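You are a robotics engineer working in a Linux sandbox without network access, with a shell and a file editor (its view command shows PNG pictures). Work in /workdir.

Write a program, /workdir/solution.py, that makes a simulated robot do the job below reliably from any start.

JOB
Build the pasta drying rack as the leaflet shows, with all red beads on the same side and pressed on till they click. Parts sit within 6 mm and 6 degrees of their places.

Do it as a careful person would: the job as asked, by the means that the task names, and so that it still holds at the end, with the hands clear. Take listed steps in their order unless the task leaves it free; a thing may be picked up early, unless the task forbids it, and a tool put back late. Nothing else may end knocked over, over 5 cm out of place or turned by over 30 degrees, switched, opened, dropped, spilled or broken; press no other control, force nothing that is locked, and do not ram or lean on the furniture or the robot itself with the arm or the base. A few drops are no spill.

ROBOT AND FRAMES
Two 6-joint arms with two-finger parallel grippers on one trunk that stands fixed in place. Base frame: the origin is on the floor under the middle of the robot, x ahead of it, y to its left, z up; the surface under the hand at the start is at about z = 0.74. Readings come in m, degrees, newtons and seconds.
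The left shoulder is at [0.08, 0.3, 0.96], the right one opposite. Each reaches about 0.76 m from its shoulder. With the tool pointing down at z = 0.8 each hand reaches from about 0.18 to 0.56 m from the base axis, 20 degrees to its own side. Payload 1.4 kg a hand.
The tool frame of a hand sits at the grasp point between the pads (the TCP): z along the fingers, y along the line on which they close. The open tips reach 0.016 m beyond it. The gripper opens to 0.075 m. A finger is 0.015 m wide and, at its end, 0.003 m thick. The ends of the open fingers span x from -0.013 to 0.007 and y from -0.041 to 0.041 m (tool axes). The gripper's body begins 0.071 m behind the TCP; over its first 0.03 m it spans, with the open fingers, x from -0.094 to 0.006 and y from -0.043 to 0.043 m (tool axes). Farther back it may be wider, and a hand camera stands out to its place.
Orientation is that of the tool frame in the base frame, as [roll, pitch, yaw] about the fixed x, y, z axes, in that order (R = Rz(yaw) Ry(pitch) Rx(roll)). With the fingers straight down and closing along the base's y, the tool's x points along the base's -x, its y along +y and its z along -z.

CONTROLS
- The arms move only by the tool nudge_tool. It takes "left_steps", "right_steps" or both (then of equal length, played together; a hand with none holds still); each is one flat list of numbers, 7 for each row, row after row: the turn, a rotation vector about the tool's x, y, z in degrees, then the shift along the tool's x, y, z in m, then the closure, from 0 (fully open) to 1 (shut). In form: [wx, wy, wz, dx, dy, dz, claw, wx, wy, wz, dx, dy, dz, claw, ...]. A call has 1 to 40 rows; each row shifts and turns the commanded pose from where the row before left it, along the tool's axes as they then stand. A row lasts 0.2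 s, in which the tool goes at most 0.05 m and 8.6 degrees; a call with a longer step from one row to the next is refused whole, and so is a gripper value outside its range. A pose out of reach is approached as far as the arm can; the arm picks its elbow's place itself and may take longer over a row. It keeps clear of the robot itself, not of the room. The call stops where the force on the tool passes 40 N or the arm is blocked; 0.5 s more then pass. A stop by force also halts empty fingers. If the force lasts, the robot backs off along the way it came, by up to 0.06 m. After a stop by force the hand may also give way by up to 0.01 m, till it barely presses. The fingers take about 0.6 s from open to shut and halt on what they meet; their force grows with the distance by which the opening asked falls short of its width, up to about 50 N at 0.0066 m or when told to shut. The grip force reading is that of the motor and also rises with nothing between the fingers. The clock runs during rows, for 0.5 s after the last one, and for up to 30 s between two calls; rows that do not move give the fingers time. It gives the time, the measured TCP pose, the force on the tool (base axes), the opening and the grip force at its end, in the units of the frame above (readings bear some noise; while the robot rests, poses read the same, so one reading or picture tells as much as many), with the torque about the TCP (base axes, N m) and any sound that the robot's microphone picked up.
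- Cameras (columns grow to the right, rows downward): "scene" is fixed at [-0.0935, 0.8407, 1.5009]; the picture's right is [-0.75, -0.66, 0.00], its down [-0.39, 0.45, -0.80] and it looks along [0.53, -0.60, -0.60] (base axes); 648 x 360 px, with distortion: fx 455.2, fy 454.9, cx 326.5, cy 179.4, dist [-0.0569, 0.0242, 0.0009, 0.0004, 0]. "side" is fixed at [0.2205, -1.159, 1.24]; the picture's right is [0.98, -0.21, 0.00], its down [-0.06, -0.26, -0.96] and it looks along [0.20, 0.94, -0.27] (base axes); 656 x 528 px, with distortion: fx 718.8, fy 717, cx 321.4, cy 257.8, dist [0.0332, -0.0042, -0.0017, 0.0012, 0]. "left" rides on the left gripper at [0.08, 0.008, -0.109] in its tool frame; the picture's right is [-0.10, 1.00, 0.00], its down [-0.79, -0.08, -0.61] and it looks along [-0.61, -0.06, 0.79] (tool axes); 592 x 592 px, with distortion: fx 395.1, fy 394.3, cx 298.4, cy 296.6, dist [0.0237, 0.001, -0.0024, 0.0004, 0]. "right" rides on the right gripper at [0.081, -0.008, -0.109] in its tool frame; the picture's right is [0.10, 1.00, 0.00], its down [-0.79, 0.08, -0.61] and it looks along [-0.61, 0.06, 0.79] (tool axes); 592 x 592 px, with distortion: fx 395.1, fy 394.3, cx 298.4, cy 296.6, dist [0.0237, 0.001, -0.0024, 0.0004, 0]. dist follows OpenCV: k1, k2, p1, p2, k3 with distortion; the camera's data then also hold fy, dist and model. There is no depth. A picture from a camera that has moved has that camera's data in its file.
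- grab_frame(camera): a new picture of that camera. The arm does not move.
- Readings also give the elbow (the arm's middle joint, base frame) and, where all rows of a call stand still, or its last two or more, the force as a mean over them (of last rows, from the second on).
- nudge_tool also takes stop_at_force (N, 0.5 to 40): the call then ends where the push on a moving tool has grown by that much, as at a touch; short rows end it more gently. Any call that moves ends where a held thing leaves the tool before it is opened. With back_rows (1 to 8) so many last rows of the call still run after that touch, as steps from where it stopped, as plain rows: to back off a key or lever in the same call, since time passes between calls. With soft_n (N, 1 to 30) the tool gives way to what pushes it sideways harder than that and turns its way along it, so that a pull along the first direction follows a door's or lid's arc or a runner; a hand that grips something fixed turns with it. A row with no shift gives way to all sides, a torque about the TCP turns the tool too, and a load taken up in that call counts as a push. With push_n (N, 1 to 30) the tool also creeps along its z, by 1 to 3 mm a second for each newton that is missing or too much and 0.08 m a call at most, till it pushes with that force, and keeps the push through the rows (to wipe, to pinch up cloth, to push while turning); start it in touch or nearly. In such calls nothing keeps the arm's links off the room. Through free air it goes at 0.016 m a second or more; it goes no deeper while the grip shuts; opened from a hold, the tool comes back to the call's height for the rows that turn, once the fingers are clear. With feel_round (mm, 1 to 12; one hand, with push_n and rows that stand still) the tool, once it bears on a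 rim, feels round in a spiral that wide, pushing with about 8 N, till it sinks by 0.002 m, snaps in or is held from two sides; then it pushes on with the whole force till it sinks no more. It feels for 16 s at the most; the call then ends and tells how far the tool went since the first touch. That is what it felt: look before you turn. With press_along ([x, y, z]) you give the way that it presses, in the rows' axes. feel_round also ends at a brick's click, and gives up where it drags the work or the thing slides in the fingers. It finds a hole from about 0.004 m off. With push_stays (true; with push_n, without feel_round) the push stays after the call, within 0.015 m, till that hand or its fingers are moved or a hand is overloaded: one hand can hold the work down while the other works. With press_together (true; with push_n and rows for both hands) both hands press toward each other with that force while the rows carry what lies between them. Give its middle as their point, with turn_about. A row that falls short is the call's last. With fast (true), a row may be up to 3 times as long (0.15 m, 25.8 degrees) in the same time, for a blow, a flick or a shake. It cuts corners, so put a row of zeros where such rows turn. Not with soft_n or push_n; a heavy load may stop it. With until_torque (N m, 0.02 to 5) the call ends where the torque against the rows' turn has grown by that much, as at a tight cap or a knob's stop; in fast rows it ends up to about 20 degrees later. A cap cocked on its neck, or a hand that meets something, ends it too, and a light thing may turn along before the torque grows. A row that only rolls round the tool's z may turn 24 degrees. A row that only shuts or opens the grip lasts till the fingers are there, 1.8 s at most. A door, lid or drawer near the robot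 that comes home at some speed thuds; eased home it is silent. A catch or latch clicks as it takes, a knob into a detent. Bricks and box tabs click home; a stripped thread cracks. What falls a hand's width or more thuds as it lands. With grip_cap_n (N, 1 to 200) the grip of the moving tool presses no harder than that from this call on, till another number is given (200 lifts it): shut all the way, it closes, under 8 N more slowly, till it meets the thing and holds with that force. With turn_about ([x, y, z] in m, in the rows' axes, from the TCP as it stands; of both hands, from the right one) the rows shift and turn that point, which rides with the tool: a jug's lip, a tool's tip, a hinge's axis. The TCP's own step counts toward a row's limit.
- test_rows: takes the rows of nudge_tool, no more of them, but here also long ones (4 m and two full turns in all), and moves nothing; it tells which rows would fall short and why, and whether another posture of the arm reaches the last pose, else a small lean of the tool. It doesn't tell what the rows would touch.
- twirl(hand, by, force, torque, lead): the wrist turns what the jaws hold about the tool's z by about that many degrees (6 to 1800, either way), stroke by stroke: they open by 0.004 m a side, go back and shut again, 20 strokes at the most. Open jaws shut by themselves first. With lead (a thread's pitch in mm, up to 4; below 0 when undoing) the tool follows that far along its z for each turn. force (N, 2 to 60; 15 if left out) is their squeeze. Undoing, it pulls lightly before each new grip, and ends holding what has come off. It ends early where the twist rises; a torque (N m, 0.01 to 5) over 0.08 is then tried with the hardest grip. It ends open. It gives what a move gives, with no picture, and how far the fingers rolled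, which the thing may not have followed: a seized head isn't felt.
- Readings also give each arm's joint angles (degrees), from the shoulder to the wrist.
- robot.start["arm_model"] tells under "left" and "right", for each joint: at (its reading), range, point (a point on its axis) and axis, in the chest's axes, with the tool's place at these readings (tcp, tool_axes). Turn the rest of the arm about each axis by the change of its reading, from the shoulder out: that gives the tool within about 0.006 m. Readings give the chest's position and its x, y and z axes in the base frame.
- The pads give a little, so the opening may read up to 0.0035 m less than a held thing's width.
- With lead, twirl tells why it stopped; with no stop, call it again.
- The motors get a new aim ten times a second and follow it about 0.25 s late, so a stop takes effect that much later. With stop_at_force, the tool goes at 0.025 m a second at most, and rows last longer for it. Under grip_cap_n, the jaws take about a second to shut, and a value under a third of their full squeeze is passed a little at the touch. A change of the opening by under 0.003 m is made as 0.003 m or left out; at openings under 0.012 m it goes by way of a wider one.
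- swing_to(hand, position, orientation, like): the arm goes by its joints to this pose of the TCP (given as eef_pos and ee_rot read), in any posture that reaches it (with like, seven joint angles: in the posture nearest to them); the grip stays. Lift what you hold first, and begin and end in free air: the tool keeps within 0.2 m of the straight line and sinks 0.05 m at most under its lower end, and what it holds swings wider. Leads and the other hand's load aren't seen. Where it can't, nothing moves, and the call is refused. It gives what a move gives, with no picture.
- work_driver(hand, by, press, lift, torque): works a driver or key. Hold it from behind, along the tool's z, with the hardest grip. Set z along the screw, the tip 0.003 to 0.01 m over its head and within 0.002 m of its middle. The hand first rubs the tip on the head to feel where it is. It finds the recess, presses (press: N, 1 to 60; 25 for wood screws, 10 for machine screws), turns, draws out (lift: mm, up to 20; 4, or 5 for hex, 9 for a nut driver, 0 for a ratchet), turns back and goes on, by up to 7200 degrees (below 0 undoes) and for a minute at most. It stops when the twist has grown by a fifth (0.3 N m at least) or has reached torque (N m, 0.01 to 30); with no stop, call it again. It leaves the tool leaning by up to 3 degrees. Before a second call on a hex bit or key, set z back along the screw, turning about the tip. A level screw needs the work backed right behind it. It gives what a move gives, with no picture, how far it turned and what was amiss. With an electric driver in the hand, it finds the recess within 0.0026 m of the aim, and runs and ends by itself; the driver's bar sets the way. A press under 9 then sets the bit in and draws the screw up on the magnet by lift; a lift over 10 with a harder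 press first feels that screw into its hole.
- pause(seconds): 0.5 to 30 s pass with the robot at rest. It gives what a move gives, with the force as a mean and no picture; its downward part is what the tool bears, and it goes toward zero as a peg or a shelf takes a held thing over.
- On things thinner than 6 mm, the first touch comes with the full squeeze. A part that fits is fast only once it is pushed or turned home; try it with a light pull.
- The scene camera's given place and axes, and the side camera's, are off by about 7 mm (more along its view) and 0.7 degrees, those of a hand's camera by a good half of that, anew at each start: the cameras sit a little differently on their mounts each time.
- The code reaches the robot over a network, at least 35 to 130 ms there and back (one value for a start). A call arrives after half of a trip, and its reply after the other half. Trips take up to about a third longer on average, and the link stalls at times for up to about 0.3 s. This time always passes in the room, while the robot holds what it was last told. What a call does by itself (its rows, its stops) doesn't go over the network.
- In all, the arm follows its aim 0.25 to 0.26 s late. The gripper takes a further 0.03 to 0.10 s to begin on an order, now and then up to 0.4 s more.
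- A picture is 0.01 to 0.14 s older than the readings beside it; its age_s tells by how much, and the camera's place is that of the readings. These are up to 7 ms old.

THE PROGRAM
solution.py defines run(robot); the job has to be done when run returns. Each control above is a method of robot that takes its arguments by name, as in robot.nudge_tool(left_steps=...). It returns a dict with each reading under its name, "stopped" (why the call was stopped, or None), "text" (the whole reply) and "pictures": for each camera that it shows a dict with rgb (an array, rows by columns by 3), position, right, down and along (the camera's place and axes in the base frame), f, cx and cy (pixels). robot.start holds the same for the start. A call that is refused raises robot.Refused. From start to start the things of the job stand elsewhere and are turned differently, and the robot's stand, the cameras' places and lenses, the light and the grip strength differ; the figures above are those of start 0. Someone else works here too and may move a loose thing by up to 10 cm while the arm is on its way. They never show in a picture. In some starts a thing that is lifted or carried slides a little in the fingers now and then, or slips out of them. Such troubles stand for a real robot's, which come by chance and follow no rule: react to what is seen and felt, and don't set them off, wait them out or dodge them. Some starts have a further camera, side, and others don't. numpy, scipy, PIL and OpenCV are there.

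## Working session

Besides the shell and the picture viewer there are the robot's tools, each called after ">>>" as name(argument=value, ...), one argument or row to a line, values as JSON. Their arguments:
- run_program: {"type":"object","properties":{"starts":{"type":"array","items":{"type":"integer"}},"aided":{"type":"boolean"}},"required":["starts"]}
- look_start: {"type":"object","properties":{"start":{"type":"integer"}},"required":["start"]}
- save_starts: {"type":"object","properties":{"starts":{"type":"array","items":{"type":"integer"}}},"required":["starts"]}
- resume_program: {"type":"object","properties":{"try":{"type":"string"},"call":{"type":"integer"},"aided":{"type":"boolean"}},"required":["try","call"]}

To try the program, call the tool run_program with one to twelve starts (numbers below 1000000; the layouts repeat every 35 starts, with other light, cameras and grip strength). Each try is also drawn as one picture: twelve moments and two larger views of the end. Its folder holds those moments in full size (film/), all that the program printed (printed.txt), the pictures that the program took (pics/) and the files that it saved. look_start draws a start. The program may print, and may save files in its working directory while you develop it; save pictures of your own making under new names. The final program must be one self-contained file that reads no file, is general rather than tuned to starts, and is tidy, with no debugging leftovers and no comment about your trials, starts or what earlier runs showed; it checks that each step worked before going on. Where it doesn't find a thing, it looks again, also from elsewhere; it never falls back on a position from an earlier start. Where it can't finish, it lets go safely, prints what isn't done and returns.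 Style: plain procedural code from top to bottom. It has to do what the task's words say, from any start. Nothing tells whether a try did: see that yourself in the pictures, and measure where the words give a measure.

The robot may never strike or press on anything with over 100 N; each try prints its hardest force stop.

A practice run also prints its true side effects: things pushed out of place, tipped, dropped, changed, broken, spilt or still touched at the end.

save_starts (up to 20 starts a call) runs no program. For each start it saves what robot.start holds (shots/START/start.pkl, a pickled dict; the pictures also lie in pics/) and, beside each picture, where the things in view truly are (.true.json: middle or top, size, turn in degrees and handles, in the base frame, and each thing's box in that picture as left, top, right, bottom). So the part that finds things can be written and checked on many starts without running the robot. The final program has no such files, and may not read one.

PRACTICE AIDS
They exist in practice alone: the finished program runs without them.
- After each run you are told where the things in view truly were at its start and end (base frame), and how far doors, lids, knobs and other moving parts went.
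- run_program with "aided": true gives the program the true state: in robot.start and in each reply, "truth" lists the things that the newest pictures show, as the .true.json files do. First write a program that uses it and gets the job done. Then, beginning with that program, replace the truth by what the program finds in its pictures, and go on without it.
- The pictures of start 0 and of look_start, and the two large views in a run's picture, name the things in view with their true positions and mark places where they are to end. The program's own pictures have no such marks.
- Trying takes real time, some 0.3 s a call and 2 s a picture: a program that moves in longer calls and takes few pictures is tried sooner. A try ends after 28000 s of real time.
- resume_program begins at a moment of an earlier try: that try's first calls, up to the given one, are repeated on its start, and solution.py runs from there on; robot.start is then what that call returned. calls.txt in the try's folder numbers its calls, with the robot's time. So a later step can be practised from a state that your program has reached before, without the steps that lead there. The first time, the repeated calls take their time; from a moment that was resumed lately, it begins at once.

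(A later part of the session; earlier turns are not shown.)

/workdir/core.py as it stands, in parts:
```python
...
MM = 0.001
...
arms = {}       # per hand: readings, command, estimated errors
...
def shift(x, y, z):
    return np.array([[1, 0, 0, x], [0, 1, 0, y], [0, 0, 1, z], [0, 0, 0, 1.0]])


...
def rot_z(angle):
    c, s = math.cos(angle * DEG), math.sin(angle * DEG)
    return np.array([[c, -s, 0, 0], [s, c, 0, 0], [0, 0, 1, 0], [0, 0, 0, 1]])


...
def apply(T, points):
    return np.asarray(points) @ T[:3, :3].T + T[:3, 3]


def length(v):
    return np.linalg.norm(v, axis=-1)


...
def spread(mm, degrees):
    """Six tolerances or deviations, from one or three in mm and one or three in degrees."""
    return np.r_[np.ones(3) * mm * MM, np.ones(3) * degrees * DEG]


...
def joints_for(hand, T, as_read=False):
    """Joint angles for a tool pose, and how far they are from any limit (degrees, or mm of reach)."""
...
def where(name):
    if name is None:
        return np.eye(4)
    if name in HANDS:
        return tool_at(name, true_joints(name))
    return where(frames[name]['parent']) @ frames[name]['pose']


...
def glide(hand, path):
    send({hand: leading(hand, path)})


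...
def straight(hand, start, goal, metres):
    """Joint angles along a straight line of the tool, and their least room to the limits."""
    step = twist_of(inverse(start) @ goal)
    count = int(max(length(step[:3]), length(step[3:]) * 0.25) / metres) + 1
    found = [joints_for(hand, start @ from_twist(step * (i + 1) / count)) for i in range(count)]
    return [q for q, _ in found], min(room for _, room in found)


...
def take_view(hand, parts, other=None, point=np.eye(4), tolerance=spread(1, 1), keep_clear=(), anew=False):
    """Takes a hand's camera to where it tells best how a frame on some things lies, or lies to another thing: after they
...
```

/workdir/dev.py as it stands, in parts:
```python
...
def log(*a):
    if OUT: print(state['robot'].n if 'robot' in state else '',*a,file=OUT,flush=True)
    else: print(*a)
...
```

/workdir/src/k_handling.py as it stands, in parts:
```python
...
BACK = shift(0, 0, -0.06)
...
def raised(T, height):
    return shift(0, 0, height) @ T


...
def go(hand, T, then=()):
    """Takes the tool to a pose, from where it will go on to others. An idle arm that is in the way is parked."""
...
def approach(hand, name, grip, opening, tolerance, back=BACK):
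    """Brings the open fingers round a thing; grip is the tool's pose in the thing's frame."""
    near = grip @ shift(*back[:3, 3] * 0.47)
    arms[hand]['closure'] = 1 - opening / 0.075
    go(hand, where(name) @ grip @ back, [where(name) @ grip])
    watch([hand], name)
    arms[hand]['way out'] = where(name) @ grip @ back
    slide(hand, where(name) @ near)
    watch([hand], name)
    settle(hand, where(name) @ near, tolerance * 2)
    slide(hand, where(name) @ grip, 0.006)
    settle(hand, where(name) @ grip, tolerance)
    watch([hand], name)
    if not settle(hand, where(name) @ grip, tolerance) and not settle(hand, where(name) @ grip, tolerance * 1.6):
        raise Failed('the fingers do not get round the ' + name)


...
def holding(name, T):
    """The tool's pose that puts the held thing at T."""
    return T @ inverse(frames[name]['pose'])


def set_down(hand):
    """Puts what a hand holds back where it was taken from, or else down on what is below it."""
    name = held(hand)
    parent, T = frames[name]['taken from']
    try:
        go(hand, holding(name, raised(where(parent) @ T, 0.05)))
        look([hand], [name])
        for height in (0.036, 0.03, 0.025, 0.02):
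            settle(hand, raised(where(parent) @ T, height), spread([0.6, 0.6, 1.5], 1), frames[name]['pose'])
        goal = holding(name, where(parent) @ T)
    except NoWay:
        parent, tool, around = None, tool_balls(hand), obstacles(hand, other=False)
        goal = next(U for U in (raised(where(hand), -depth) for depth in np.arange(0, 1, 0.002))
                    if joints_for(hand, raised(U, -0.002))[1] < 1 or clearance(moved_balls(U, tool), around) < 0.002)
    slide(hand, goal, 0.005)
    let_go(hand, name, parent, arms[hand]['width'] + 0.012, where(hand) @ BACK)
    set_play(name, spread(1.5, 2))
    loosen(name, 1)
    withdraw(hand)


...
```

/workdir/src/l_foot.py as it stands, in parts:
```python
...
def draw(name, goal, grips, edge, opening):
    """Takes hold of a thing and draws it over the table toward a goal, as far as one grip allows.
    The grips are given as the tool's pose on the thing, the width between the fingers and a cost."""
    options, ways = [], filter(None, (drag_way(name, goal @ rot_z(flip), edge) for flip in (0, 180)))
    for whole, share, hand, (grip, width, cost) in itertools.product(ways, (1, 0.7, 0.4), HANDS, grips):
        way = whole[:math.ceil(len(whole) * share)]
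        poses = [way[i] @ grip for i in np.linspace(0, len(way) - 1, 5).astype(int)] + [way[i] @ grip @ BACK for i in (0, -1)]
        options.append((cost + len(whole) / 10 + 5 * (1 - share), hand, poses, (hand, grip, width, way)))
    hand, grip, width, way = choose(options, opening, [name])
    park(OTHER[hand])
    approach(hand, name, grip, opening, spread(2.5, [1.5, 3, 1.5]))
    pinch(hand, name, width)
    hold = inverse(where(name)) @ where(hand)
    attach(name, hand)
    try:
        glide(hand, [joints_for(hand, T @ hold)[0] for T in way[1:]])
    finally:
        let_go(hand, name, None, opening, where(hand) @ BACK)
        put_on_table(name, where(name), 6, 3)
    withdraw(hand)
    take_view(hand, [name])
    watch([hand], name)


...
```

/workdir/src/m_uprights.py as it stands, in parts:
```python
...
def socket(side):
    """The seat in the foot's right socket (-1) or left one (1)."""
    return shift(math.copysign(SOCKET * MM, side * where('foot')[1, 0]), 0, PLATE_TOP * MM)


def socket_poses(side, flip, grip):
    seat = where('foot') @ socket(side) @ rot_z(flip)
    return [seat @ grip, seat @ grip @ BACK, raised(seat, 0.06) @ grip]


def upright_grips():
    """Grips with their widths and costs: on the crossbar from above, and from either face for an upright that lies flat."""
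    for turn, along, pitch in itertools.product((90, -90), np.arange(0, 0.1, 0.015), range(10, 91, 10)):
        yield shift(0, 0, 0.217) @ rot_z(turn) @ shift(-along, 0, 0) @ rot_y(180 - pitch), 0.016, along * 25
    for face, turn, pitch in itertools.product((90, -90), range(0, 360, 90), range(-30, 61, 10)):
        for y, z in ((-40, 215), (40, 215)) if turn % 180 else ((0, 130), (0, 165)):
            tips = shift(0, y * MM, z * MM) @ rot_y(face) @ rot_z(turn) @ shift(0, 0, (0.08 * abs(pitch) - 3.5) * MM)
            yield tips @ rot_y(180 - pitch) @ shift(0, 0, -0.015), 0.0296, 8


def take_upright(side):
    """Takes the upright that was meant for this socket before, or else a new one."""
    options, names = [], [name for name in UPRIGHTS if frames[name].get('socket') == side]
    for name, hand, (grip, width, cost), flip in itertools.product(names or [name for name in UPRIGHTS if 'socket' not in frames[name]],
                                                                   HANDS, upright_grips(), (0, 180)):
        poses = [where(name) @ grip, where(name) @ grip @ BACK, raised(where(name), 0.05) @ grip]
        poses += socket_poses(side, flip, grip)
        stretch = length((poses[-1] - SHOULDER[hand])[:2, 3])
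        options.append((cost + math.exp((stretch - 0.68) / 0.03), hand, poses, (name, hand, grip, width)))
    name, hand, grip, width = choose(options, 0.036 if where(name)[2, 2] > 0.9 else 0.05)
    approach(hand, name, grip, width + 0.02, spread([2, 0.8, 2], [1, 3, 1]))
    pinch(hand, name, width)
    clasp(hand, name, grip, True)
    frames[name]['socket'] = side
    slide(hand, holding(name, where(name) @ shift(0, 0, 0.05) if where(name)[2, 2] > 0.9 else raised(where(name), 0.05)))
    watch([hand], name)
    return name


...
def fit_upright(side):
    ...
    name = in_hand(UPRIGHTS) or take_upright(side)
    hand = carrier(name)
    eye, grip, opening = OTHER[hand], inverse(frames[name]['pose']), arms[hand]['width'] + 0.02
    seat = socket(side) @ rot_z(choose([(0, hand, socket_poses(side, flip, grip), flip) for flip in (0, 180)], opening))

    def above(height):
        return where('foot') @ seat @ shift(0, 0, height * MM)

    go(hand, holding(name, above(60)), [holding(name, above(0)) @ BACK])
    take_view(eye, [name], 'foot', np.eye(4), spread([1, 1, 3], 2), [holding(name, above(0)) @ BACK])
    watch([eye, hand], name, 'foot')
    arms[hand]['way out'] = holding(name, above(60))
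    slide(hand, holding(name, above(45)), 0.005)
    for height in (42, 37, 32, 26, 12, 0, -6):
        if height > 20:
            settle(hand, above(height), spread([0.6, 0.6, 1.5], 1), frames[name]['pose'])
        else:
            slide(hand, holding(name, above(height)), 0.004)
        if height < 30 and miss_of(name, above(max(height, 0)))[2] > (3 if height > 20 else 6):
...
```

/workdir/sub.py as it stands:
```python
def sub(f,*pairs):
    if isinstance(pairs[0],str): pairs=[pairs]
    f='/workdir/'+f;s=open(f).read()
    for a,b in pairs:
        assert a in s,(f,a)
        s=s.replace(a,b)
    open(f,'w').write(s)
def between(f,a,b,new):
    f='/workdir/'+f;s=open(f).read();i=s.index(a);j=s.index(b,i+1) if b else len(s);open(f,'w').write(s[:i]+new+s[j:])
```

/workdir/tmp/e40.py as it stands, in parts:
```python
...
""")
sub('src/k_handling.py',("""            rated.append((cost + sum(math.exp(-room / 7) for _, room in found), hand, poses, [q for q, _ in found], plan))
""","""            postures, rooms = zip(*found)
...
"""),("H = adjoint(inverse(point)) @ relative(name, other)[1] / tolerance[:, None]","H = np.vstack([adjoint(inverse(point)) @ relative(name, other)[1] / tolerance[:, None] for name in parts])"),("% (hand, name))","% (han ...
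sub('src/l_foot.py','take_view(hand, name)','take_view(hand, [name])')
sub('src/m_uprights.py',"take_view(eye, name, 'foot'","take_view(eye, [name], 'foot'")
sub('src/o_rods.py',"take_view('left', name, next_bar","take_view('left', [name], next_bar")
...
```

View /workdir/tmp/m.png

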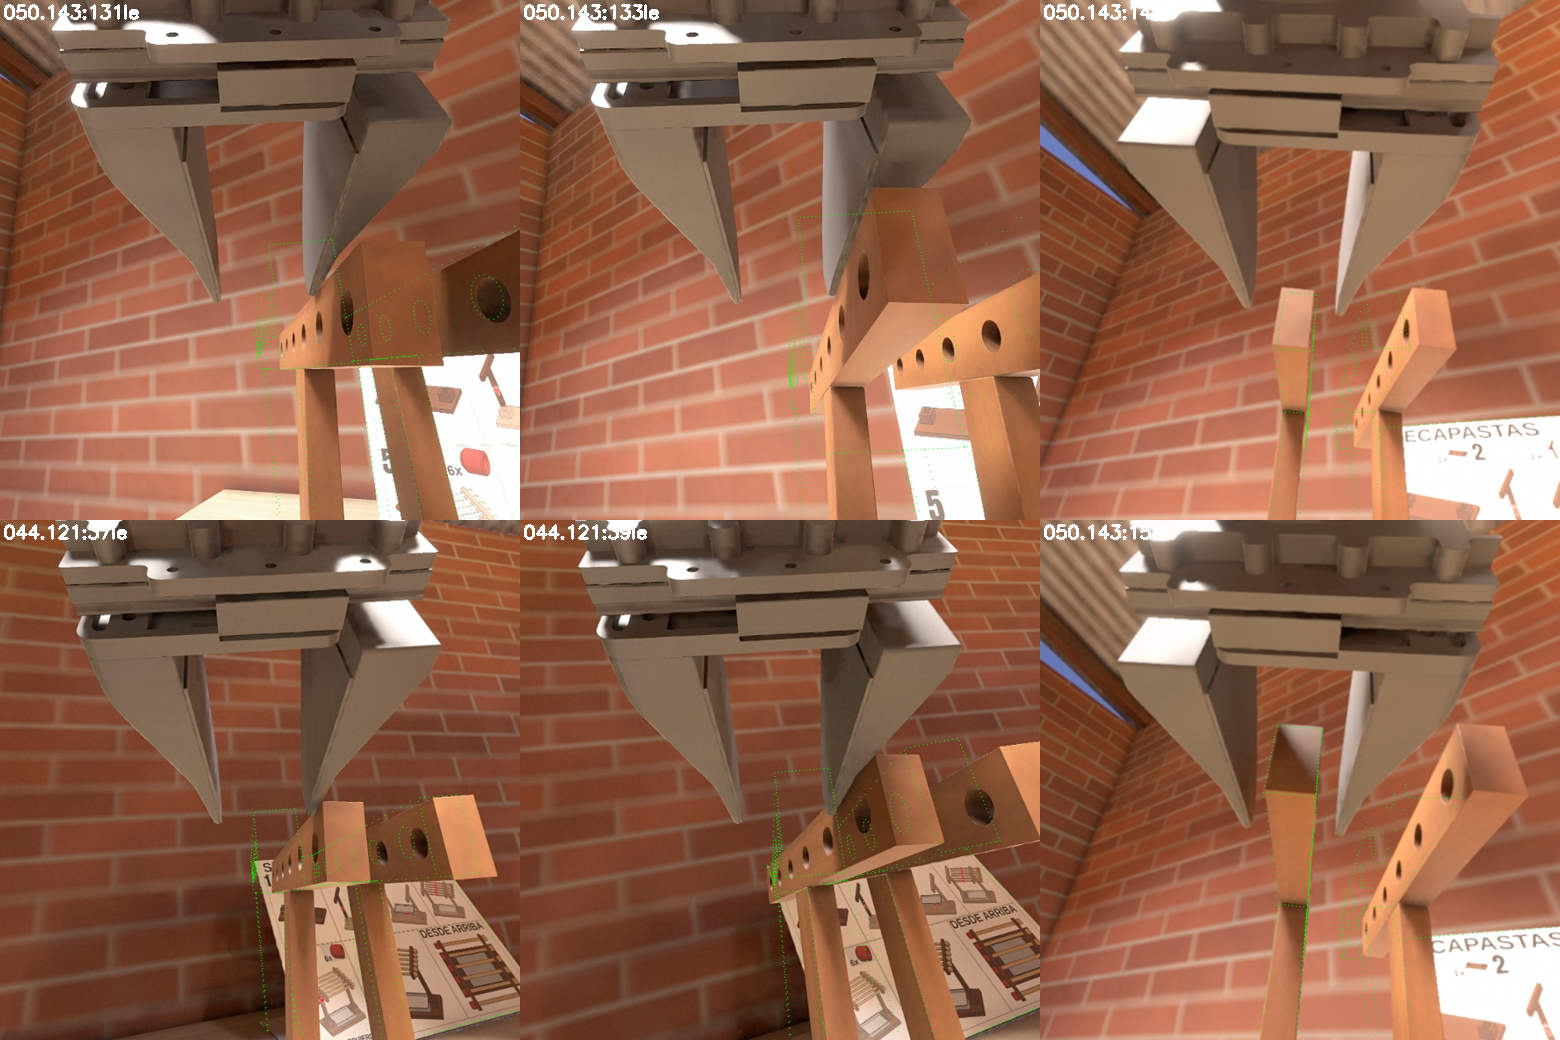

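```bash
cd /workdir; for s in 140 141 142 144 145 146 147 148 150 151; do echo $s $(grep " site " runs/049_start$s/out.txt | awk '{print $3"/"$4}'); done; python - <<'E'
from sub import *
between('src/m_uprights.py','def socket_poses','def upright_grips','''def step_back(grip):
    """The step straight back from a grip that takes the fingertips well clear of the crossbar."""
    for distance in np.arange(0.06, 0.14, 0.01):
        if (abs(apply(grip, [0, 0, 0.016 - distance])) > [0.03, 0.136, 0.252]).any():
            break
    return shift(0, 0, -distance)


def socket_poses(side, flip, grip):
    seat = where('foot') @ socket(side) @ rot_z(flip)
    return [seat @ grip, seat @ grip @ step_back(grip), raised(seat, 0.06) @ grip]


''')
sub('src/m_uprights.py',("where(name) @ grip @ BACK, raised","where(name) @ grip @ step_back(grip), raised"),
("spread([2, 0.8, 2], [1, 3, 1]))","spread([2, 0.8, 2], [1, 3, 1]), step_back(grip))"),
("""    go(hand, holding(name, above(60)), [holding(name, above(0)) @ BACK])
    take_view(eye, [name], 'foot', np.eye(4), spread([1, 1, 3], 2), [holding(name, above(0)) @ BACK])
""","""    later = [holding(name, above(0)) @ step_back(grip)]
    go(hand, holding(name, above(60)), later)
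    take_view(eye, [name], 'foot', np.eye(4), spread([1, 1, 3], 2), later)
"""),
("opening, where(hand) @ BACK)","opening, where(hand) @ step_back(grip))"))
sub('src/k_handling.py',("""    arms[hand]['closure'] = 1 - opening / 0.075
""","""    arms[hand].update(closure=1 - opening / 0.075, back=back)
"""),
("arms[hand]['width'] + 0.012, where(hand) @ BACK)","arms[hand]['width'] + 0.012, where(hand) @ arms[hand]['back'])"))
sub('src/l_foot.py',"""        glide(hand, [joints_for(hand, T @ hold)[0] for T in way[1:]])
""","""        glide(hand, [joints_for(hand, T @ hold)[0] for T in way[1:]])
        lag = (way[-1] - where(name))[:2, 3]       # the soft arm trails, and is led on by as much
        path, room = straight(hand, way[-1] @ hold, shift(*lag, 0) @ way[-1] @ hold, 0.006)
        log('  lag', (lag / MM).round(), round(room))
        if 0.004 < length(lag) < 0.04 and room > 3:
            glide(hand, path)
""")
E
./mkdev.sh; (timeout 570 python t4.py FU $(seq 0 16) > tmp/a.txt 2>&1 & timeout 570 python t4.py FU $(seq 17 33) > tmp/b.txt 2>&1; wait); cat tmp/a.txt tmp/b.txt | cut -c1-120
```

```text
140 3419.69/0.68 0.75/0.63
141 1.84/0.99 0.95/0.95
142 5.08/0.58 0.52/0.54
144 6.77/0.31 0.33/0.28
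145 170.67/0.98 1.14/0.94
146 4.37/0.36 0.56/0.36
147 158176275.96/1.2 1.42/1.14
148 15.7/7.27 7.28/7.2
150 4.43/0.56 0.44/0.47
151 8.75/1.04 2.83/0.99 1.84/0.97 1.83/0.97 1.83/0.97
0 (0.59 0.07 83) F2 U1 U0 23s
1 (0.59 0.02 82) F1 U1 U0 24s
2 (0.58 0.09 88) F1 U0 U0 22s
3 (0.56 0.04 84) F- U0 U0 16s
4 (0.54 0.10 88) F1 U0 U0 26s
5 (0.59 0.11 88) F2 U0 U0 26s
6 (0.57 0.05 82) F1 U0 U0 22s
7 (0.60 0.10 88) F5 U1 U0 18s
8 (0.65 0.03 93) F1 U2 U0 19s
10 (0.56 0.12 88) F1 U0 U0 19s
11 (0.58 0.14 93) F1 U0 U0 20s
12 (0.54 -0.06 77) F1 U1 U0 21s
13 (0.60 0.09 88) F5 U1 U0 19s
14 (0.59 0.01 82) F1 U1 U0 19s
15 (0.56 -0.03 77) F1 U1 U0 23s
16 (0.60 -0.03 82) F3 U2 U0 21s
17 (0.55 -0.06 77) F1 U1 U0 22s
19 (0.58 0.04 83) F5 U1 U0 26s
20 (0.59 0.06 88) F- U1 U0 19s
21 (0.57 0.01 82) F1 U1 U0 21s
22 (0.58 -0.00 82) F1 U1 U0 20s
23 (0.59 0.10 88) F5 U0 U0 23s
24 (0.60 0.06 88) F2 U1 U0 22s
25 (0.55 0.04 82) F1 U0 U0 24s
26 (0.58 0.05 82) F1 U1 U0 20s
27 (0.59 0.06 83) F5 U1 U0 17s
28 (0.56 0.09 87) F1 U0 U0 19s
29 (0.59 0.14 88) F1 U0 U0 17s
30 (0.53 -0.21 77) F3 U7 U1 28s
31 (0.63 -0.01 87) F1 U2 U0 20s
32 (0.58 0.03 82) F2 U1 U0 20s
33 (0.56 0.04 82) F1 U0 U0 18s
```

>>> run_program(
  starts=[152,153,154,155,156,157,159,160,161,162,163,164],
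)

```text
start 152: the program ran to its end; ended at 2085 s after 909 calls; force stops 0; side effects: none; picture: runs/051_start152/film.png
truly, at the start (base frame, m): pasta rack foot middle [0.477, -0.072, 0.766], turned -97.0 degrees; flour tray middle [0.405, 0.401, 0.749], turned -34.0 degrees; rack upright middle [0.481, 0.217, 0.867], turned -80.0 degrees; rack upright middle [0.493, 0.154, 0.867], turned -80.0 degrees; drying rod middle [0.429, -0.289, 0.763], turned -84.0 degrees; drying rod middle [0.433, -0.329, 0.763], turned -84.0 degrees; drying rod middle [0.438, -0.368, 0.763], turned -84.0 degrees; drying rod middle [0.442, -0.408, 0.763], turned -84.0 degrees; drying rod middle [0.446, -0.448, 0.763], turned -84.0 degrees; drying rod middle [0.451, -0.488, 0.763], turned -84.0 degrees; end bead middle [0.294, 0.171, 0.757], turned -177.0 degrees; end bead middle [0.298, 0.118, 0.757], turned -177.0 degrees; end bead middle [0.301, 0.064, 0.757], turned -177.0 degrees; end bead middle [0.305, 0.01, 0.757], turned -177.0 degrees; end bead middle [0.309, -0.044, 0.757], turned -177.0 degrees; end bead middle [0.313, -0.098, 0.757], turned 4.0 degrees
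truly, at the end (base frame, m): pasta rack foot middle [0.51, -0.058, 0.766], turned -97.0 degrees; flour tray middle [0.509, -0.057, 0.767], turned -98.0 degrees; rack upright middle [0.523, 0.046, 0.873], turned -98.0 degrees; rack upright middle [0.497, -0.161, 0.873], turned -98.0 degrees; drying rod middle [0.41, -0.044, 0.972], turned -7.0 degrees; drying rod middle [0.489, -0.057, 0.972], turned -7.0 degrees; drying rod middle [0.45, -0.05, 0.972], turned -7.0 degrees; drying rod middle [0.529, -0.061, 0.972], turned -7.0 degrees; drying rod middle [0.569, -0.067, 0.972], turned -7.0 degrees; drying rod middle [0.608, -0.072, 0.972], turned -7.0 degrees; end bead middle [0.625, 0.055, 0.972], turned 173.0 degrees; end bead middle [0.586, 0.061, 0.972], turned 173.0 degrees; end bead middle [0.546, 0.066, 0.972], turned 173.0 degrees; end bead middle [0.506, 0.07, 0.972], turned 173.0 degrees; end bead middle [0.466, 0.077, 0.972], turned 173.0 degrees; end bead middle [0.427, 0.083, 0.972], turned 172.0 degrees

start 153: the program ran to its end; ended at 2134 s after 926 calls; force stops 0; side effects: none; picture: runs/051_start153/film.png
truly, at the start (base frame, m): pasta rack foot middle [0.606, 0.101, 0.766], turned -179.0 degrees; flour tray middle [0.636, 0.557, 0.749], turned 2.0 degrees; rack upright middle [0.566, 0.39, 0.867], turned -65.0 degrees; rack upright middle [0.592, 0.332, 0.867], turned -65.0 degrees; drying rod middle [0.539, -0.144, 0.763], turned -92.0 degrees; drying rod middle [0.538, -0.184, 0.763], turned -92.0 degrees; drying rod middle [0.536, -0.224, 0.763], turned -92.0 degrees; drying rod middle [0.535, -0.264, 0.763], turned -92.0 degrees; drying rod middle [0.534, -0.303, 0.763], turned -92.0 degrees; drying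 rod middle [0.532, -0.343, 0.763], turned -92.0 degrees; end bead middle [0.392, 0.337, 0.757], turned -178.0 degrees; end bead middle [0.394, 0.283, 0.757], turned -178.0 degrees; end bead middle [0.396, 0.229, 0.757], turned -178.0 degrees; end bead middle [0.399, 0.175, 0.757], turned -178.0 degrees; end bead middle [0.401, 0.121, 0.757], turned -178.0 degrees; end bead middle [0.404, 0.067, 0.757], turned 3.0 degrees
truly, at the end (base frame, m): pasta rack foot middle [0.599, 0.088, 0.766], turned -95.0 degrees; flour tray middle [0.598, 0.088, 0.767], turned -95.0 degrees; rack upright middle [0.608, 0.193, 0.873], turned -94.0 degrees; rack upright middle [0.591, -0.015, 0.873], turned -94.0 degrees; drying rod middle [0.699, 0.079, 0.972], turned -5.0 degrees; drying rod middle [0.66, 0.083, 0.972], turned -5.0 degrees; drying rod middle [0.62, 0.086, 0.972], turned -5.0 degrees; drying rod middle [0.58, 0.089, 0.972], turned -5.0 degrees; drying rod middle [0.539, 0.091, 0.972], turned -5.0 degrees; drying rod middle [0.5, 0.094, 0.972], turned -4.0 degrees; end bead middle [0.59, 0.217, 0.972], turned 175.0 degrees; end bead middle [0.63, 0.214, 0.972], turned 175.0 degrees; end bead middle [0.71, 0.207, 0.972], turned 175.0 degrees; end bead middle [0.55, 0.219, 0.972], turned 175.0 degrees; end bead middle [0.51, 0.222, 0.972], turned 175.0 degrees; end bead middle [0.67, 0.211, 0.972], turned 175.0 degrees

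start 154: the program ran to its end; ended at 2264 s after 1024 calls; force stops 0; side effects: none; picture: runs/051_start154/film.png
truly, at the start (base frame, m): pasta rack foot middle [0.588, -0.001, 0.766], turned -85.0 degrees; flour tray middle [0.51, 0.439, 0.749], turned 106.0 degrees; rack upright middle [0.617, 0.28, 0.867], turned -110.0 degrees; rack upright middle [0.595, 0.22, 0.867], turned -110.0 degrees; drying rod middle [0.502, -0.196, 0.763], turned -102.0 degrees; drying rod middle [0.494, -0.235, 0.763], turned -102.0 degrees; drying rod middle [0.485, -0.274, 0.763], turned -102.0 degrees; drying rod middle [0.477, -0.313, 0.763], turned -102.0 degrees; drying rod middle [0.469, -0.353, 0.763], turned -102.0 degrees; drying rod middle [0.461, -0.392, 0.763], turned -102.0 degrees; end bead middle [0.425, 0.244, 0.757], turned 171.0 degrees; end bead middle [0.417, 0.19, 0.757], turned 171.0 degrees; end bead middle [0.41, 0.137, 0.757], turned 171.0 degrees; end bead middle [0.402, 0.083, 0.757], turned 171.0 degrees; end bead middle [0.395, 0.03, 0.757], turned 171.0 degrees; end bead middle [0.388, -0.024, 0.757], turned -8.0 degrees
truly, at the end (base frame, m): pasta rack foot middle [0.584, 0.003, 0.766], turned -94.0 degrees; flour tray middle [0.586, 0.003, 0.767], turned 86.0 degrees; rack upright middle [0.578, -0.1, 0.873], turned -94.0 degrees; rack upright middle [0.591, 0.108, 0.873], turned -92.0 degrees; drying rod middle [0.685, -0.004, 0.972], turned -4.0 degrees; drying rod middle [0.645, -0.002, 0.972], turned -4.0 degrees; drying rod middle [0.605, -0.002, 0.972], turned -4.0 degrees; drying rod middle [0.565, 0.003, 0.972], turned -4.0 degrees; drying rod middle [0.524, 0.006, 0.972], turned -4.0 degrees;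 drying rod middle [0.485, 0.009, 0.972], turned -4.0 degrees; end bead middle [0.573, 0.131, 0.972], turned 176.0 degrees; end bead middle [0.653, 0.126, 0.972], turned 176.0 degrees; end bead middle [0.693, 0.125, 0.972], turned 176.0 degrees; end bead middle [0.533, 0.134, 0.972], turned 176.0 degrees; end bead middle [0.493, 0.137, 0.972], turned 176.0 degrees; end bead middle [0.613, 0.126, 0.972], turned 176.0 degrees

start 155: the program ran to its end; ended at 2285 s after 982 calls; force stops 0; side effects: none; picture: runs/051_start155/film.png
truly, at the start (base frame, m): pasta rack foot middle [0.494, -0.05, 0.766], turned -83.0 degrees; flour tray middle [0.538, 0.432, 0.749], turned 18.0 degrees; rack upright middle [0.529, 0.256, 0.867], turned -109.0 degrees; rack upright middle [0.508, 0.196, 0.867], turned -109.0 degrees; drying rod middle [0.526, -0.295, 0.763], turned -115.0 degrees; drying rod middle [0.509, -0.331, 0.763], turned -115.0 degrees; drying rod middle [0.493, -0.367, 0.763], turned -115.0 degrees; drying rod middle [0.476, -0.403, 0.763], turned -115.0 degrees; drying rod middle [0.459, -0.44, 0.763], turned -115.0 degrees; drying rod middle [0.442, -0.476, 0.763], turned -115.0 degrees; end bead middle [0.357, 0.082, 0.757], turned 171.0 degrees; end bead middle [0.35, 0.029, 0.757], turned 171.0 degrees; end bead middle [0.342, -0.025, 0.757], turned 171.0 degrees; end bead middle [0.335, -0.078, 0.757], turned 171.0 degrees; end bead middle [0.327, -0.132, 0.757], turned 171.0 degrees; end bead middle [0.321, -0.185, 0.757], turned -8.0 degrees
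truly, at the end (base frame, m): pasta rack foot middle [0.55, -0.024, 0.766], turned -95.0 degrees; flour tray middle [0.552, -0.026, 0.767], turned -95.0 degrees; rack upright middle [0.54, -0.128, 0.873], turned -96.0 degrees; rack upright middle [0.559, 0.08, 0.873], turned -96.0 degrees; drying rod middle [0.649, -0.038, 0.972], turned -6.0 degrees; drying rod middle [0.609, -0.034, 0.972], turned -5.0 degrees; drying rod middle [0.57, -0.029, 0.972], turned -5.0 degrees; drying rod middle [0.53, -0.027, 0.972], turned -5.0 degrees; drying rod middle [0.49, -0.021, 0.972], turned -5.0 degrees; drying rod middle [0.449, -0.015, 0.972], turned -5.0 degrees; end bead middle [0.661, 0.09, 0.972], turned 174.0 degrees; end bead middle [0.461, 0.113, 0.972], turned 175.0 degrees; end bead middle [0.541, 0.101, 0.972], turned 175.0 degrees; end bead middle [0.621, 0.094, 0.972], turned 175.0 degrees; end bead middle [0.501, 0.107, 0.972], turned 175.0 degrees; end bead middle [0.582, 0.099, 0.972], turned 175.0 degrees

start 156: the program ran to its end; ended at 2203 s after 899 calls; force stops 0; side effects: none; picture: runs/051_start156/film.png
truly, at the start (base frame, m): pasta rack foot middle [0.596, -0.061, 0.766], turned -44.0 degrees; flour tray middle [0.51, 0.438, 0.749], turned 158.0 degrees; rack upright middle [0.533, 0.254, 0.867], turned -102.0 degrees; rack upright middle [0.52, 0.192, 0.867], turned -102.0 degrees; drying rod middle [0.548, -0.271, 0.763], turned -85.0 degrees; drying rod middle [0.552, -0.311, 0.763], turned -85.0 degrees; drying rod middle [0.555, -0.351, 0.763], turned -85.0 degrees; drying rod middle [0.558, -0.391, 0.763], turned -85.0 degrees; drying rod middle [0.562, -0.431, 0.763], turned -85.0 degrees; drying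 rod middle [0.565, -0.471, 0.763], turned -85.0 degrees; end bead middle [0.39, 0.084, 0.757], turned -179.0 degrees; end bead middle [0.391, 0.03, 0.757], turned -179.0 degrees; end bead middle [0.393, -0.024, 0.757], turned -179.0 degrees; end bead middle [0.394, -0.078, 0.757], turned -179.0 degrees; end bead middle [0.396, -0.132, 0.757], turned -179.0 degrees; end bead middle [0.398, -0.186, 0.757], turned 2.0 degrees
truly, at the end (base frame, m): pasta rack foot middle [0.591, -0.026, 0.766], turned -92.0 degrees; flour tray middle [0.589, -0.024, 0.767], turned 88.0 degrees; rack upright middle [0.587, -0.131, 0.873], turned -92.0 degrees; rack upright middle [0.594, 0.079, 0.873], turned -92.0 degrees; drying rod middle [0.691, -0.034, 0.972], turned -2.0 degrees; drying rod middle [0.651, -0.032, 0.972], turned -2.0 degrees; drying rod middle [0.611, -0.03, 0.972], turned -2.0 degrees; drying rod middle [0.571, -0.03, 0.972], turned -2.0 degrees; drying rod middle [0.531, -0.027, 0.972], turned -2.0 degrees; drying rod middle [0.492, -0.026, 0.972], turned -2.0 degrees; end bead middle [0.695, 0.095, 0.972], turned 178.0 degrees; end bead middle [0.656, 0.096, 0.972], turned 178.0 degrees; end bead middle [0.576, 0.099, 0.972], turned 178.0 degrees; end bead middle [0.535, 0.102, 0.972], turned 178.0 degrees; end bead middle [0.616, 0.098, 0.972], turned 178.0 degrees; end bead middle [0.496, 0.103, 0.972], turned 178.0 degrees

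start 157: the program ran to its end; ended at 2250 s after 1023 calls; force stops 0; side effects: none; picture: runs/051_start157/film.png
truly, at the start (base frame, m): pasta rack foot middle [0.515, -0.069, 0.766], turned -85.0 degrees; flour tray middle [0.463, 0.421, 0.749], turned 55.0 degrees; rack upright middle [0.57, 0.214, 0.867], turned -101.0 degrees; rack upright middle [0.558, 0.152, 0.867], turned -101.0 degrees; drying rod middle [0.549, -0.288, 0.763], turned -89.0 degrees; drying rod middle [0.55, -0.328, 0.763], turned -89.0 degrees; drying rod middle [0.55, -0.368, 0.763], turned -89.0 degrees; drying rod middle [0.551, -0.408, 0.763], turned -89.0 degrees; drying rod middle [0.552, -0.448, 0.763], turned -89.0 degrees; drying rod middle [0.553, -0.488, 0.763], turned -89.0 degrees; end bead middle [0.376, 0.145, 0.757], turned 169.0 degrees; end bead middle [0.367, 0.092, 0.757], turned 169.0 degrees; end bead middle [0.357, 0.039, 0.757], turned 169.0 degrees; end bead middle [0.347, -0.014, 0.757], turned 169.0 degrees; end bead middle [0.338, -0.067, 0.757], turned 169.0 degrees; end bead middle [0.329, -0.12, 0.757], turned -10.0 degrees
truly, at the end (base frame, m): pasta rack foot middle [0.54, -0.053, 0.766], turned -96.0 degrees; flour tray middle [0.54, -0.054, 0.767], turned -96.0 degrees; rack upright middle [0.552, 0.051, 0.873], turned -96.0 degrees; rack upright middle [0.529, -0.157, 0.873], turned -97.0 degrees; drying rod middle [0.639, -0.07, 0.972], turned -7.0 degrees; drying rod middle [0.6, -0.065, 0.972], turned -6.0 degrees; drying rod middle [0.561, -0.058, 0.972], turned -6.0 degrees; drying rod middle [0.52, -0.054, 0.972], turned -6.0 degrees; drying rod middle [0.48, -0.049, 0.972], turned -7.0 degrees; drying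 rod middle [0.441, -0.045, 0.972], turned -7.0 degrees; end bead middle [0.614, 0.063, 0.972], turned 174.0 degrees; end bead middle [0.654, 0.058, 0.972], turned 173.0 degrees; end bead middle [0.575, 0.069, 0.972], turned 173.0 degrees; end bead middle [0.455, 0.083, 0.972], turned 173.0 degrees; end bead middle [0.535, 0.074, 0.972], turned 174.0 degrees; end bead middle [0.496, 0.078, 0.972], turned 173.0 degrees

start 159: the program ran to its end; ended at 2144 s after 966 calls; force stops 0; side effects: none; picture: runs/051_start159/film.png
truly, at the start (base frame, m): pasta rack foot middle [0.587, -0.001, 0.766], turned 173.0 degrees; flour tray middle [0.521, 0.509, 0.749], turned 87.0 degrees; rack upright middle [0.573, 0.36, 0.867], turned -89.0 degrees; rack upright middle [0.574, 0.296, 0.867], turned -89.0 degrees; drying rod middle [0.573, -0.199, 0.763], turned -79.0 degrees; drying rod middle [0.58, -0.239, 0.763], turned -79.0 degrees; drying rod middle [0.587, -0.278, 0.763], turned -79.0 degrees; drying rod middle [0.595, -0.317, 0.763], turned -79.0 degrees; drying rod middle [0.602, -0.357, 0.763], turned -79.0 degrees; drying rod middle [0.61, -0.396, 0.763], turned -79.0 degrees; end bead middle [0.37, 0.202, 0.757], turned 176.0 degrees; end bead middle [0.367, 0.148, 0.757], turned 176.0 degrees; end bead middle [0.364, 0.094, 0.757], turned 176.0 degrees; end bead middle [0.361, 0.041, 0.757], turned 176.0 degrees; end bead middle [0.358, -0.013, 0.757], turned 176.0 degrees; end bead middle [0.357, -0.067, 0.757], turned -3.0 degrees
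truly, at the end (base frame, m): pasta rack foot middle [0.576, 0.038, 0.766], turned -100.0 degrees; flour tray middle [0.576, 0.039, 0.767], turned 80.0 degrees; rack upright middle [0.557, -0.065, 0.873], turned -102.0 degrees; rack upright middle [0.595, 0.141, 0.873], turned -101.0 degrees; drying rod middle [0.673, 0.014, 0.972], turned -11.0 degrees; drying rod middle [0.634, 0.024, 0.972], turned -10.0 degrees; drying rod middle [0.595, 0.03, 0.972], turned -10.0 degrees; drying rod middle [0.556, 0.038, 0.972], turned -11.0 degrees; drying rod middle [0.517, 0.047, 0.972], turned -11.0 degrees; drying rod middle [0.477, 0.056, 0.972], turned -10.0 degrees; end bead middle [0.658, 0.15, 0.972], turned 169.0 degrees; end bead middle [0.697, 0.141, 0.972], turned 169.0 degrees; end bead middle [0.58, 0.164, 0.972], turned 169.0 degrees; end bead middle [0.54, 0.173, 0.972], turned 169.0 degrees; end bead middle [0.618, 0.156, 0.972], turned 170.0 degrees; end bead middle [0.501, 0.183, 0.972], turned 169.0 degrees

start 160: the program ran to its end; ended at 2086 s after 885 calls; force stops 0; side effects: none; picture: runs/051_start160/film.png
truly, at the start (base frame, m): pasta rack foot middle [0.591, 0.06, 0.766], turned 88.0 degrees; flour tray middle [0.49, 0.554, 0.749], turned 116.0 degrees; rack upright middle [0.548, 0.344, 0.867], turned -99.0 degrees; rack upright middle [0.538, 0.281, 0.867], turned -99.0 degrees; drying rod middle [0.497, -0.146, 0.763], turned -88.0 degrees; drying rod middle [0.498, -0.186, 0.763], turned -88.0 degrees; drying rod middle [0.5, -0.226, 0.763], turned -88.0 degrees; drying rod middle [0.501, -0.266, 0.763], turned -88.0 degrees; drying rod middle [0.503, -0.306, 0.763], turned -88.0 degrees; drying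 rod middle [0.504, -0.346, 0.763], turned -88.0 degrees; end bead middle [0.428, 0.212, 0.757], turned 176.0 degrees; end bead middle [0.425, 0.158, 0.757], turned 176.0 degrees; end bead middle [0.421, 0.104, 0.757], turned 176.0 degrees; end bead middle [0.418, 0.05, 0.757], turned 176.0 degrees; end bead middle [0.414, -0.004, 0.757], turned 176.0 degrees; end bead middle [0.412, -0.057, 0.757], turned -3.0 degrees
truly, at the end (base frame, m): pasta rack foot middle [0.591, 0.06, 0.766], turned 88.0 degrees; flour tray middle [0.59, 0.06, 0.767], turned 88.0 degrees; rack upright middle [0.588, -0.045, 0.873], turned -92.0 degrees; rack upright middle [0.594, 0.164, 0.873], turned -90.0 degrees; drying rod middle [0.691, 0.054, 0.972], turned -2.0 degrees; drying rod middle [0.651, 0.054, 0.972], turned -2.0 degrees; drying rod middle [0.611, 0.055, 0.972], turned -2.0 degrees; drying rod middle [0.571, 0.056, 0.972], turned -2.0 degrees; drying rod middle [0.531, 0.058, 0.972], turned -1.0 degrees; drying rod middle [0.491, 0.06, 0.972], turned -2.0 degrees; end bead middle [0.655, 0.183, 0.972], turned 178.0 degrees; end bead middle [0.695, 0.182, 0.972], turned 178.0 degrees; end bead middle [0.495, 0.189, 0.972], turned 178.0 degrees; end bead middle [0.575, 0.184, 0.972], turned 178.0 degrees; end bead middle [0.615, 0.184, 0.972], turned 178.0 degrees; end bead middle [0.534, 0.187, 0.972], turned 179.0 degrees

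start 161: the program ran to its end; ended at 2096 s after 888 calls; force stops 0; side effects: none; picture: runs/051_start161/film.png
truly, at the start (base frame, m): pasta rack foot middle [0.506, -0.007, 0.766], turned -93.0 degrees; flour tray middle [0.399, 0.435, 0.749], turned -95.0 degrees; rack upright middle [0.555, 0.282, 0.867], turned -93.0 degrees; rack upright middle [0.552, 0.218, 0.867], turned -93.0 degrees; drying rod middle [0.545, -0.251, 0.763], turned -111.0 degrees; drying rod middle [0.53, -0.288, 0.763], turned -111.0 degrees; drying rod middle [0.516, -0.326, 0.763], turned -111.0 degrees; drying rod middle [0.502, -0.363, 0.763], turned -111.0 degrees; drying rod middle [0.488, -0.401, 0.763], turned -111.0 degrees; drying rod middle [0.473, -0.438, 0.763], turned -111.0 degrees; end bead middle [0.311, 0.099, 0.757], turned -174.0 degrees; end bead middle [0.317, 0.045, 0.757], turned -174.0 degrees; end bead middle [0.322, -0.008, 0.757], turned -174.0 degrees; end bead middle [0.328, -0.062, 0.757], turned -174.0 degrees; end bead middle [0.334, -0.116, 0.757], turned -174.0 degrees; end bead middle [0.341, -0.169, 0.757], turned 7.0 degrees
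truly, at the end (base frame, m): pasta rack foot middle [0.558, 0.015, 0.766], turned -91.0 degrees; flour tray middle [0.558, 0.015, 0.767], turned 89.0 degrees; rack upright middle [0.561, 0.12, 0.873], turned -91.0 degrees; rack upright middle [0.556, -0.09, 0.873], turned -92.0 degrees; drying rod middle [0.658, 0.008, 0.972], turned -1.0 degrees; drying rod middle [0.618, 0.01, 0.972], turned -2.0 degrees; drying rod middle [0.578, 0.011, 0.972], turned -2.0 degrees; drying rod middle [0.539, 0.013, 0.972], turned -1.0 degrees; drying rod middle [0.498, 0.014, 0.972], turned -1.0 degrees; drying rod middle [0.458, 0.016, 0.972], turned -1.0 degrees; end bead middle [0.661, 0.137, 0.972], turned 179.0 degrees; end bead middle [0.622, 0.138, 0.972], turned 178.0 degrees; end bead middle [0.582, 0.139, 0.972], turned 178.0 degrees; end bead middle [0.542, 0.141, 0.972], turned 179.0 degrees; end bead middle [0.501, 0.143, 0.972], turned 179.0 degrees; end bead middle [0.461, 0.144, 0.972], turned 179.0 degrees

start 162: the program ran to its end; ended at 2178 s after 922 calls; force stops 0; side effects: none; picture: runs/051_start162/film.png
truly, at the start (base frame, m): pasta rack foot middle [0.525, 0.003, 0.766], turned -96.0 degrees; flour tray middle [0.517, 0.459, 0.749], turned 45.0 degrees; rack upright middle [0.575, 0.274, 0.867], turned -91.0 degrees; rack upright middle [0.574, 0.21, 0.867], turned -91.0 degrees; drying rod middle [0.409, -0.217, 0.763], turned -69.0 degrees; drying rod middle [0.424, -0.254, 0.763], turned -69.0 degrees; drying rod middle [0.438, -0.292, 0.763], turned -69.0 degrees; drying rod middle [0.453, -0.329, 0.763], turned -69.0 degrees; drying rod middle [0.467, -0.366, 0.763], turned -69.0 degrees; drying rod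 middle [0.481, -0.404, 0.763], turned -69.0 degrees; end bead middle [0.362, 0.165, 0.757], turned 179.0 degrees; end bead middle [0.361, 0.111, 0.757], turned 179.0 degrees; end bead middle [0.36, 0.057, 0.757], turned 179.0 degrees; end bead middle [0.359, 0.003, 0.757], turned 179.0 degrees; end bead middle [0.358, -0.051, 0.757], turned 179.0 degrees; end bead middle [0.358, -0.105, 0.757], turned -1.0 degrees
truly, at the end (base frame, m): pasta rack foot middle [0.564, 0.005, 0.766], turned -93.0 degrees; flour tray middle [0.563, 0.002, 0.767], turned -93.0 degrees; rack upright middle [0.569, 0.11, 0.873], turned -94.0 degrees; rack upright middle [0.558, -0.1, 0.873], turned -94.0 degrees; drying rod middle [0.463, 0.009, 0.972], turned -3.0 degrees; drying rod middle [0.503, 0.006, 0.972], turned -3.0 degrees; drying rod middle [0.543, 0.003, 0.972], turned -3.0 degrees; drying rod middle [0.583, -0.001, 0.972], turned -3.0 degrees; drying rod middle [0.623, -0.004, 0.972], turned -3.0 degrees; drying rod middle [0.663, -0.006, 0.972], turned -3.0 degrees; end bead middle [0.67, 0.122, 0.972], turned 177.0 degrees; end bead middle [0.631, 0.125, 0.972], turned 177.0 degrees; end bead middle [0.549, 0.131, 0.972], turned 177.0 degrees; end bead middle [0.47, 0.137, 0.972], turned 177.0 degrees; end bead middle [0.591, 0.128, 0.972], turned 177.0 degrees; end bead middle [0.51, 0.134, 0.972], turned 177.0 degrees

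start 163: the program ran to its end; ended at 2109 s after 908 calls; force stops 0; side effects: none; picture: runs/051_start163/film.png
truly, at the start (base frame, m): pasta rack foot middle [0.59, 0.041, 0.766], turned -1.0 degrees; flour tray middle [0.56, 0.604, 0.749], turned 135.0 degrees; rack upright middle [0.591, 0.379, 0.867], turned -59.0 degrees; rack upright middle [0.623, 0.324, 0.867], turned -59.0 degrees; drying rod middle [0.579, -0.146, 0.763], turned -116.0 degrees; drying rod middle [0.562, -0.182, 0.763], turned -116.0 degrees; drying rod middle [0.545, -0.218, 0.763], turned -116.0 degrees; drying rod middle [0.527, -0.254, 0.763], turned -116.0 degrees; drying rod middle [0.51, -0.29, 0.763], turned -116.0 degrees; drying rod middle [0.493, -0.326, 0.763], turned -116.0 degrees; end bead middle [0.41, 0.34, 0.757], turned 177.0 degrees; end bead middle [0.408, 0.286, 0.757], turned 177.0 degrees; end bead middle [0.406, 0.232, 0.757], turned 177.0 degrees; end bead middle [0.403, 0.178, 0.757], turned 177.0 degrees; end bead middle [0.401, 0.124, 0.757], turned 177.0 degrees; end bead middle [0.4, 0.07, 0.757], turned -2.0 degrees
truly, at the end (base frame, m): pasta rack foot middle [0.589, 0.096, 0.766], turned 83.0 degrees; flour tray middle [0.588, 0.097, 0.767], turned 83.0 degrees; rack upright middle [0.577, -0.007, 0.873], turned -97.0 degrees; rack upright middle [0.601, 0.198, 0.873], turned -97.0 degrees; drying rod middle [0.491, 0.109, 0.972], turned -7.0 degrees; drying rod middle [0.609, 0.092, 0.972], turned -7.0 degrees; drying rod middle [0.689, 0.083, 0.972], turned -7.0 degrees; drying rod middle [0.648, 0.086, 0.972], turned -7.0 degrees; drying rod middle [0.569, 0.098, 0.972], turned -7.0 degrees; drying rod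 middle [0.529, 0.104, 0.972], turned -7.0 degrees; end bead middle [0.584, 0.226, 0.972], turned 173.0 degrees; end bead middle [0.624, 0.219, 0.972], turned 173.0 degrees; end bead middle [0.704, 0.211, 0.972], turned 173.0 degrees; end bead middle [0.664, 0.214, 0.972], turned 173.0 degrees; end bead middle [0.544, 0.231, 0.972], turned 173.0 degrees; end bead middle [0.506, 0.236, 0.972], turned 173.0 degrees

start 164: the program ran to its end; ended at 3746 s after 1936 calls; force stops 0; side effects: none; picture: runs/051_start164/film.png
truly, at the start (base frame, m): pasta rack foot middle [0.606, 0.045, 0.766], turned -116.0 degrees; flour tray middle [0.502, 0.535, 0.749], turned 69.0 degrees; rack upright middle [0.599, 0.357, 0.867], turned -109.0 degrees; rack upright middle [0.578, 0.297, 0.867], turned -109.0 degrees; drying rod middle [0.567, -0.197, 0.763], turned -100.0 degrees; drying rod middle [0.56, -0.237, 0.763], turned -100.0 degrees; drying rod middle [0.553, -0.276, 0.763], turned -100.0 degrees; drying rod middle [0.547, -0.315, 0.763], turned -100.0 degrees; drying rod middle [0.54, -0.355, 0.763], turned -100.0 degrees; drying rod middle [0.533, -0.394, 0.763], turned -100.0 degrees; end bead middle [0.377, 0.156, 0.757], turned -174.0 degrees; end bead middle [0.383, 0.102, 0.757], turned -174.0 degrees; end bead middle [0.39, 0.049, 0.757], turned -174.0 degrees; end bead middle [0.396, -0.005, 0.757], turned -174.0 degrees; end bead middle [0.402, -0.058, 0.757], turned -174.0 degrees; end bead middle [0.41, -0.112, 0.757], turned 7.0 degrees
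truly, at the end (base frame, m): pasta rack foot middle [0.594, 0.053, 0.766], turned -96.0 degrees; flour tray middle [0.595, 0.053, 0.767], turned -96.0 degrees; rack upright middle [0.605, 0.158, 0.873], turned -96.0 degrees; rack upright middle [0.584, -0.049, 0.873], turned -96.0 degrees; drying rod middle [0.693, 0.042, 0.972], turned -6.0 degrees; drying rod middle [0.654, 0.046, 0.972], turned -6.0 degrees; drying rod middle [0.615, 0.048, 0.972], turned -6.0 degrees; drying rod middle [0.575, 0.055, 0.972], turned -6.0 degrees; drying rod middle [0.535, 0.061, 0.972], turned -5.0 degrees; drying rod middle [0.495, 0.063, 0.972], turned -5.0 degrees; end bead middle [0.706, 0.17, 0.972], turned 174.0 degrees; end bead middle [0.666, 0.174, 0.972], turned 174.0 degrees; end bead middle [0.627, 0.176, 0.972], turned 174.0 degrees; end bead middle [0.588, 0.182, 0.972], turned 174.0 degrees; end bead middle [0.547, 0.188, 0.972], turned 175.0 degrees; end bead middle [0.507, 0.191, 0.972], turned 175.0 degrees
```

```bash
cd /workdir; grep -E "TROUBLE|FAILED|DROPPED|Traceback|out of reach|stopped in|thud" runs/051_*/out.txt | cut -c1-170; for d in runs/051_*; do echo $d snaps $(grep -c "heard: snap" $d/out.txt) sites $(grep " site " $d/out.txt | awk '{print $3"/"$4}') lag $(grep "  lag" $d/out.txt | cut -d' ' -f4-) ; done; grep -E "STEP" runs/051_start164/out.txt | tr '\n' ';'
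```

```text
runs/051_start152/out.txt:408 TROUBLE the upright 0 is not seen where it should be
runs/051_start152/out.txt:585 TROUBLE the rod 5 is stuck
runs/051_start153/out.txt:827 TROUBLE the bead 3 does not click
runs/051_start157/out.txt:619 TROUBLE the rod 0 is stuck
runs/051_start163/out.txt:560 TROUBLE the rod 5 is stuck
runs/051_start164/out.txt:94    >> stopped in row 7 (left hand): the held thing left the tool; the commanded pose is now the measured one
runs/051_start164/out.txt:95 TROUBLE the arm was stopped: stopped in row 7 (left hand): the held thing left the tool; the commanded pose is now the measured one
runs/051_start164/out.txt:95 DROPPED upright 1 [0.6  0.36 0.8 ]
runs/051_start164/out.txt:550 TROUBLE the rod 2 does not go in
runs/051_start164/out.txt:763 TROUBLE the rod 1 does not go in
runs/051_start164/out.txt:860 TROUBLE the rod 1 does not go in
runs/051_start164/out.txt:956 TROUBLE the rod 1 does not go in
runs/051_start164/out.txt:1432 TROUBLE the fingers do not get round the rod 3
runs/051_start164/out.txt:1494 TROUBLE the fingers do not get round the rod 3
runs/051_start164/out.txt:1701 TROUBLE the fingers do not get round the rod 1
runs/051_start164/out.txt:1763 TROUBLE the fingers do not get round the rod 1
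runs/051_start164/out.txt:1813 TROUBLE the fingers do not get round the rod 1
runs/051_start152 snaps 6 sites 2.53/0.81 0.93/0.74 lag lag [29. 5.] 68
runs/051_start153 snaps 6 sites 142018361.15/0.84 0.82/0.81 lag lag [-1. 5.] 17 lag [-4. 1.] 38
runs/051_start154 snaps 6 sites 8.39/0.92 1.51/0.9 lag lag [ 6. -3.] 66
runs/051_start155 snaps 6 sites 23.99/0.65 2.33/0.61 0.71/0.54 lag lag [44. 2.] 48 lag [33. -2.] 59
runs/051_start156 snaps 6 sites 3724.82/1.51 1.52/1.48 lag lag [10. -3.] 66
runs/051_start157 snaps 6 sites 20.82/0.67 1.01/0.62 lag lag [26. -0.] 68
runs/051_start159 snaps 6 sites 10062492.65/0.4 0.46/0.32 lag lag [-13. 17.] 42 lag [-2. -3.] 47
runs/051_start160 snaps 6 sites 1.7/1.25 lag
runs/051_start161 snaps 6 sites 3.17/0.68 0.91/0.56 lag lag [29. 4.] 23
runs/051_start162 snaps 6 sites 2.85/0.69 0.86/0.61 lag lag [22. -4.] 49
runs/051_start163 snaps 6 sites 103725975.38/1.37 1.25/1.26 lag lag [-4. 14.] 43
runs/051_start164 snaps 6 sites 147.55/1.04 1.5/1.02 lag lag [4. 9.] 67
0 STEP 0 survey;15 STEP 1 set_up_foot;30 STEP 2 fit_upright -1;84 STEP 3 fit_upright 1;147 STEP 4 place_tray 3.5 3.5 4 4.5;181 STEP 5 fit_rod 0;251 STEP 6 fit_rod 1;338 STEP 7 fit_rod 2;419 STEP 8 fit_rod 3;641 STEP 9 fit_rod 4;1096 STEP 10 fit_rod 5;1167 STEP 11 fit_bead 0;1259 STEP 12 fit_bead 1;1358 STEP 13 fit_bead 2;1550 STEP 14 fit_bead 3;1624 STEP 15 fit_bead 4;1862 STEP 16 fit_bead 5;1927 STEP 17 place_tray 6;1932 STEP 18 park left;1934 STEP 19 park right;
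```

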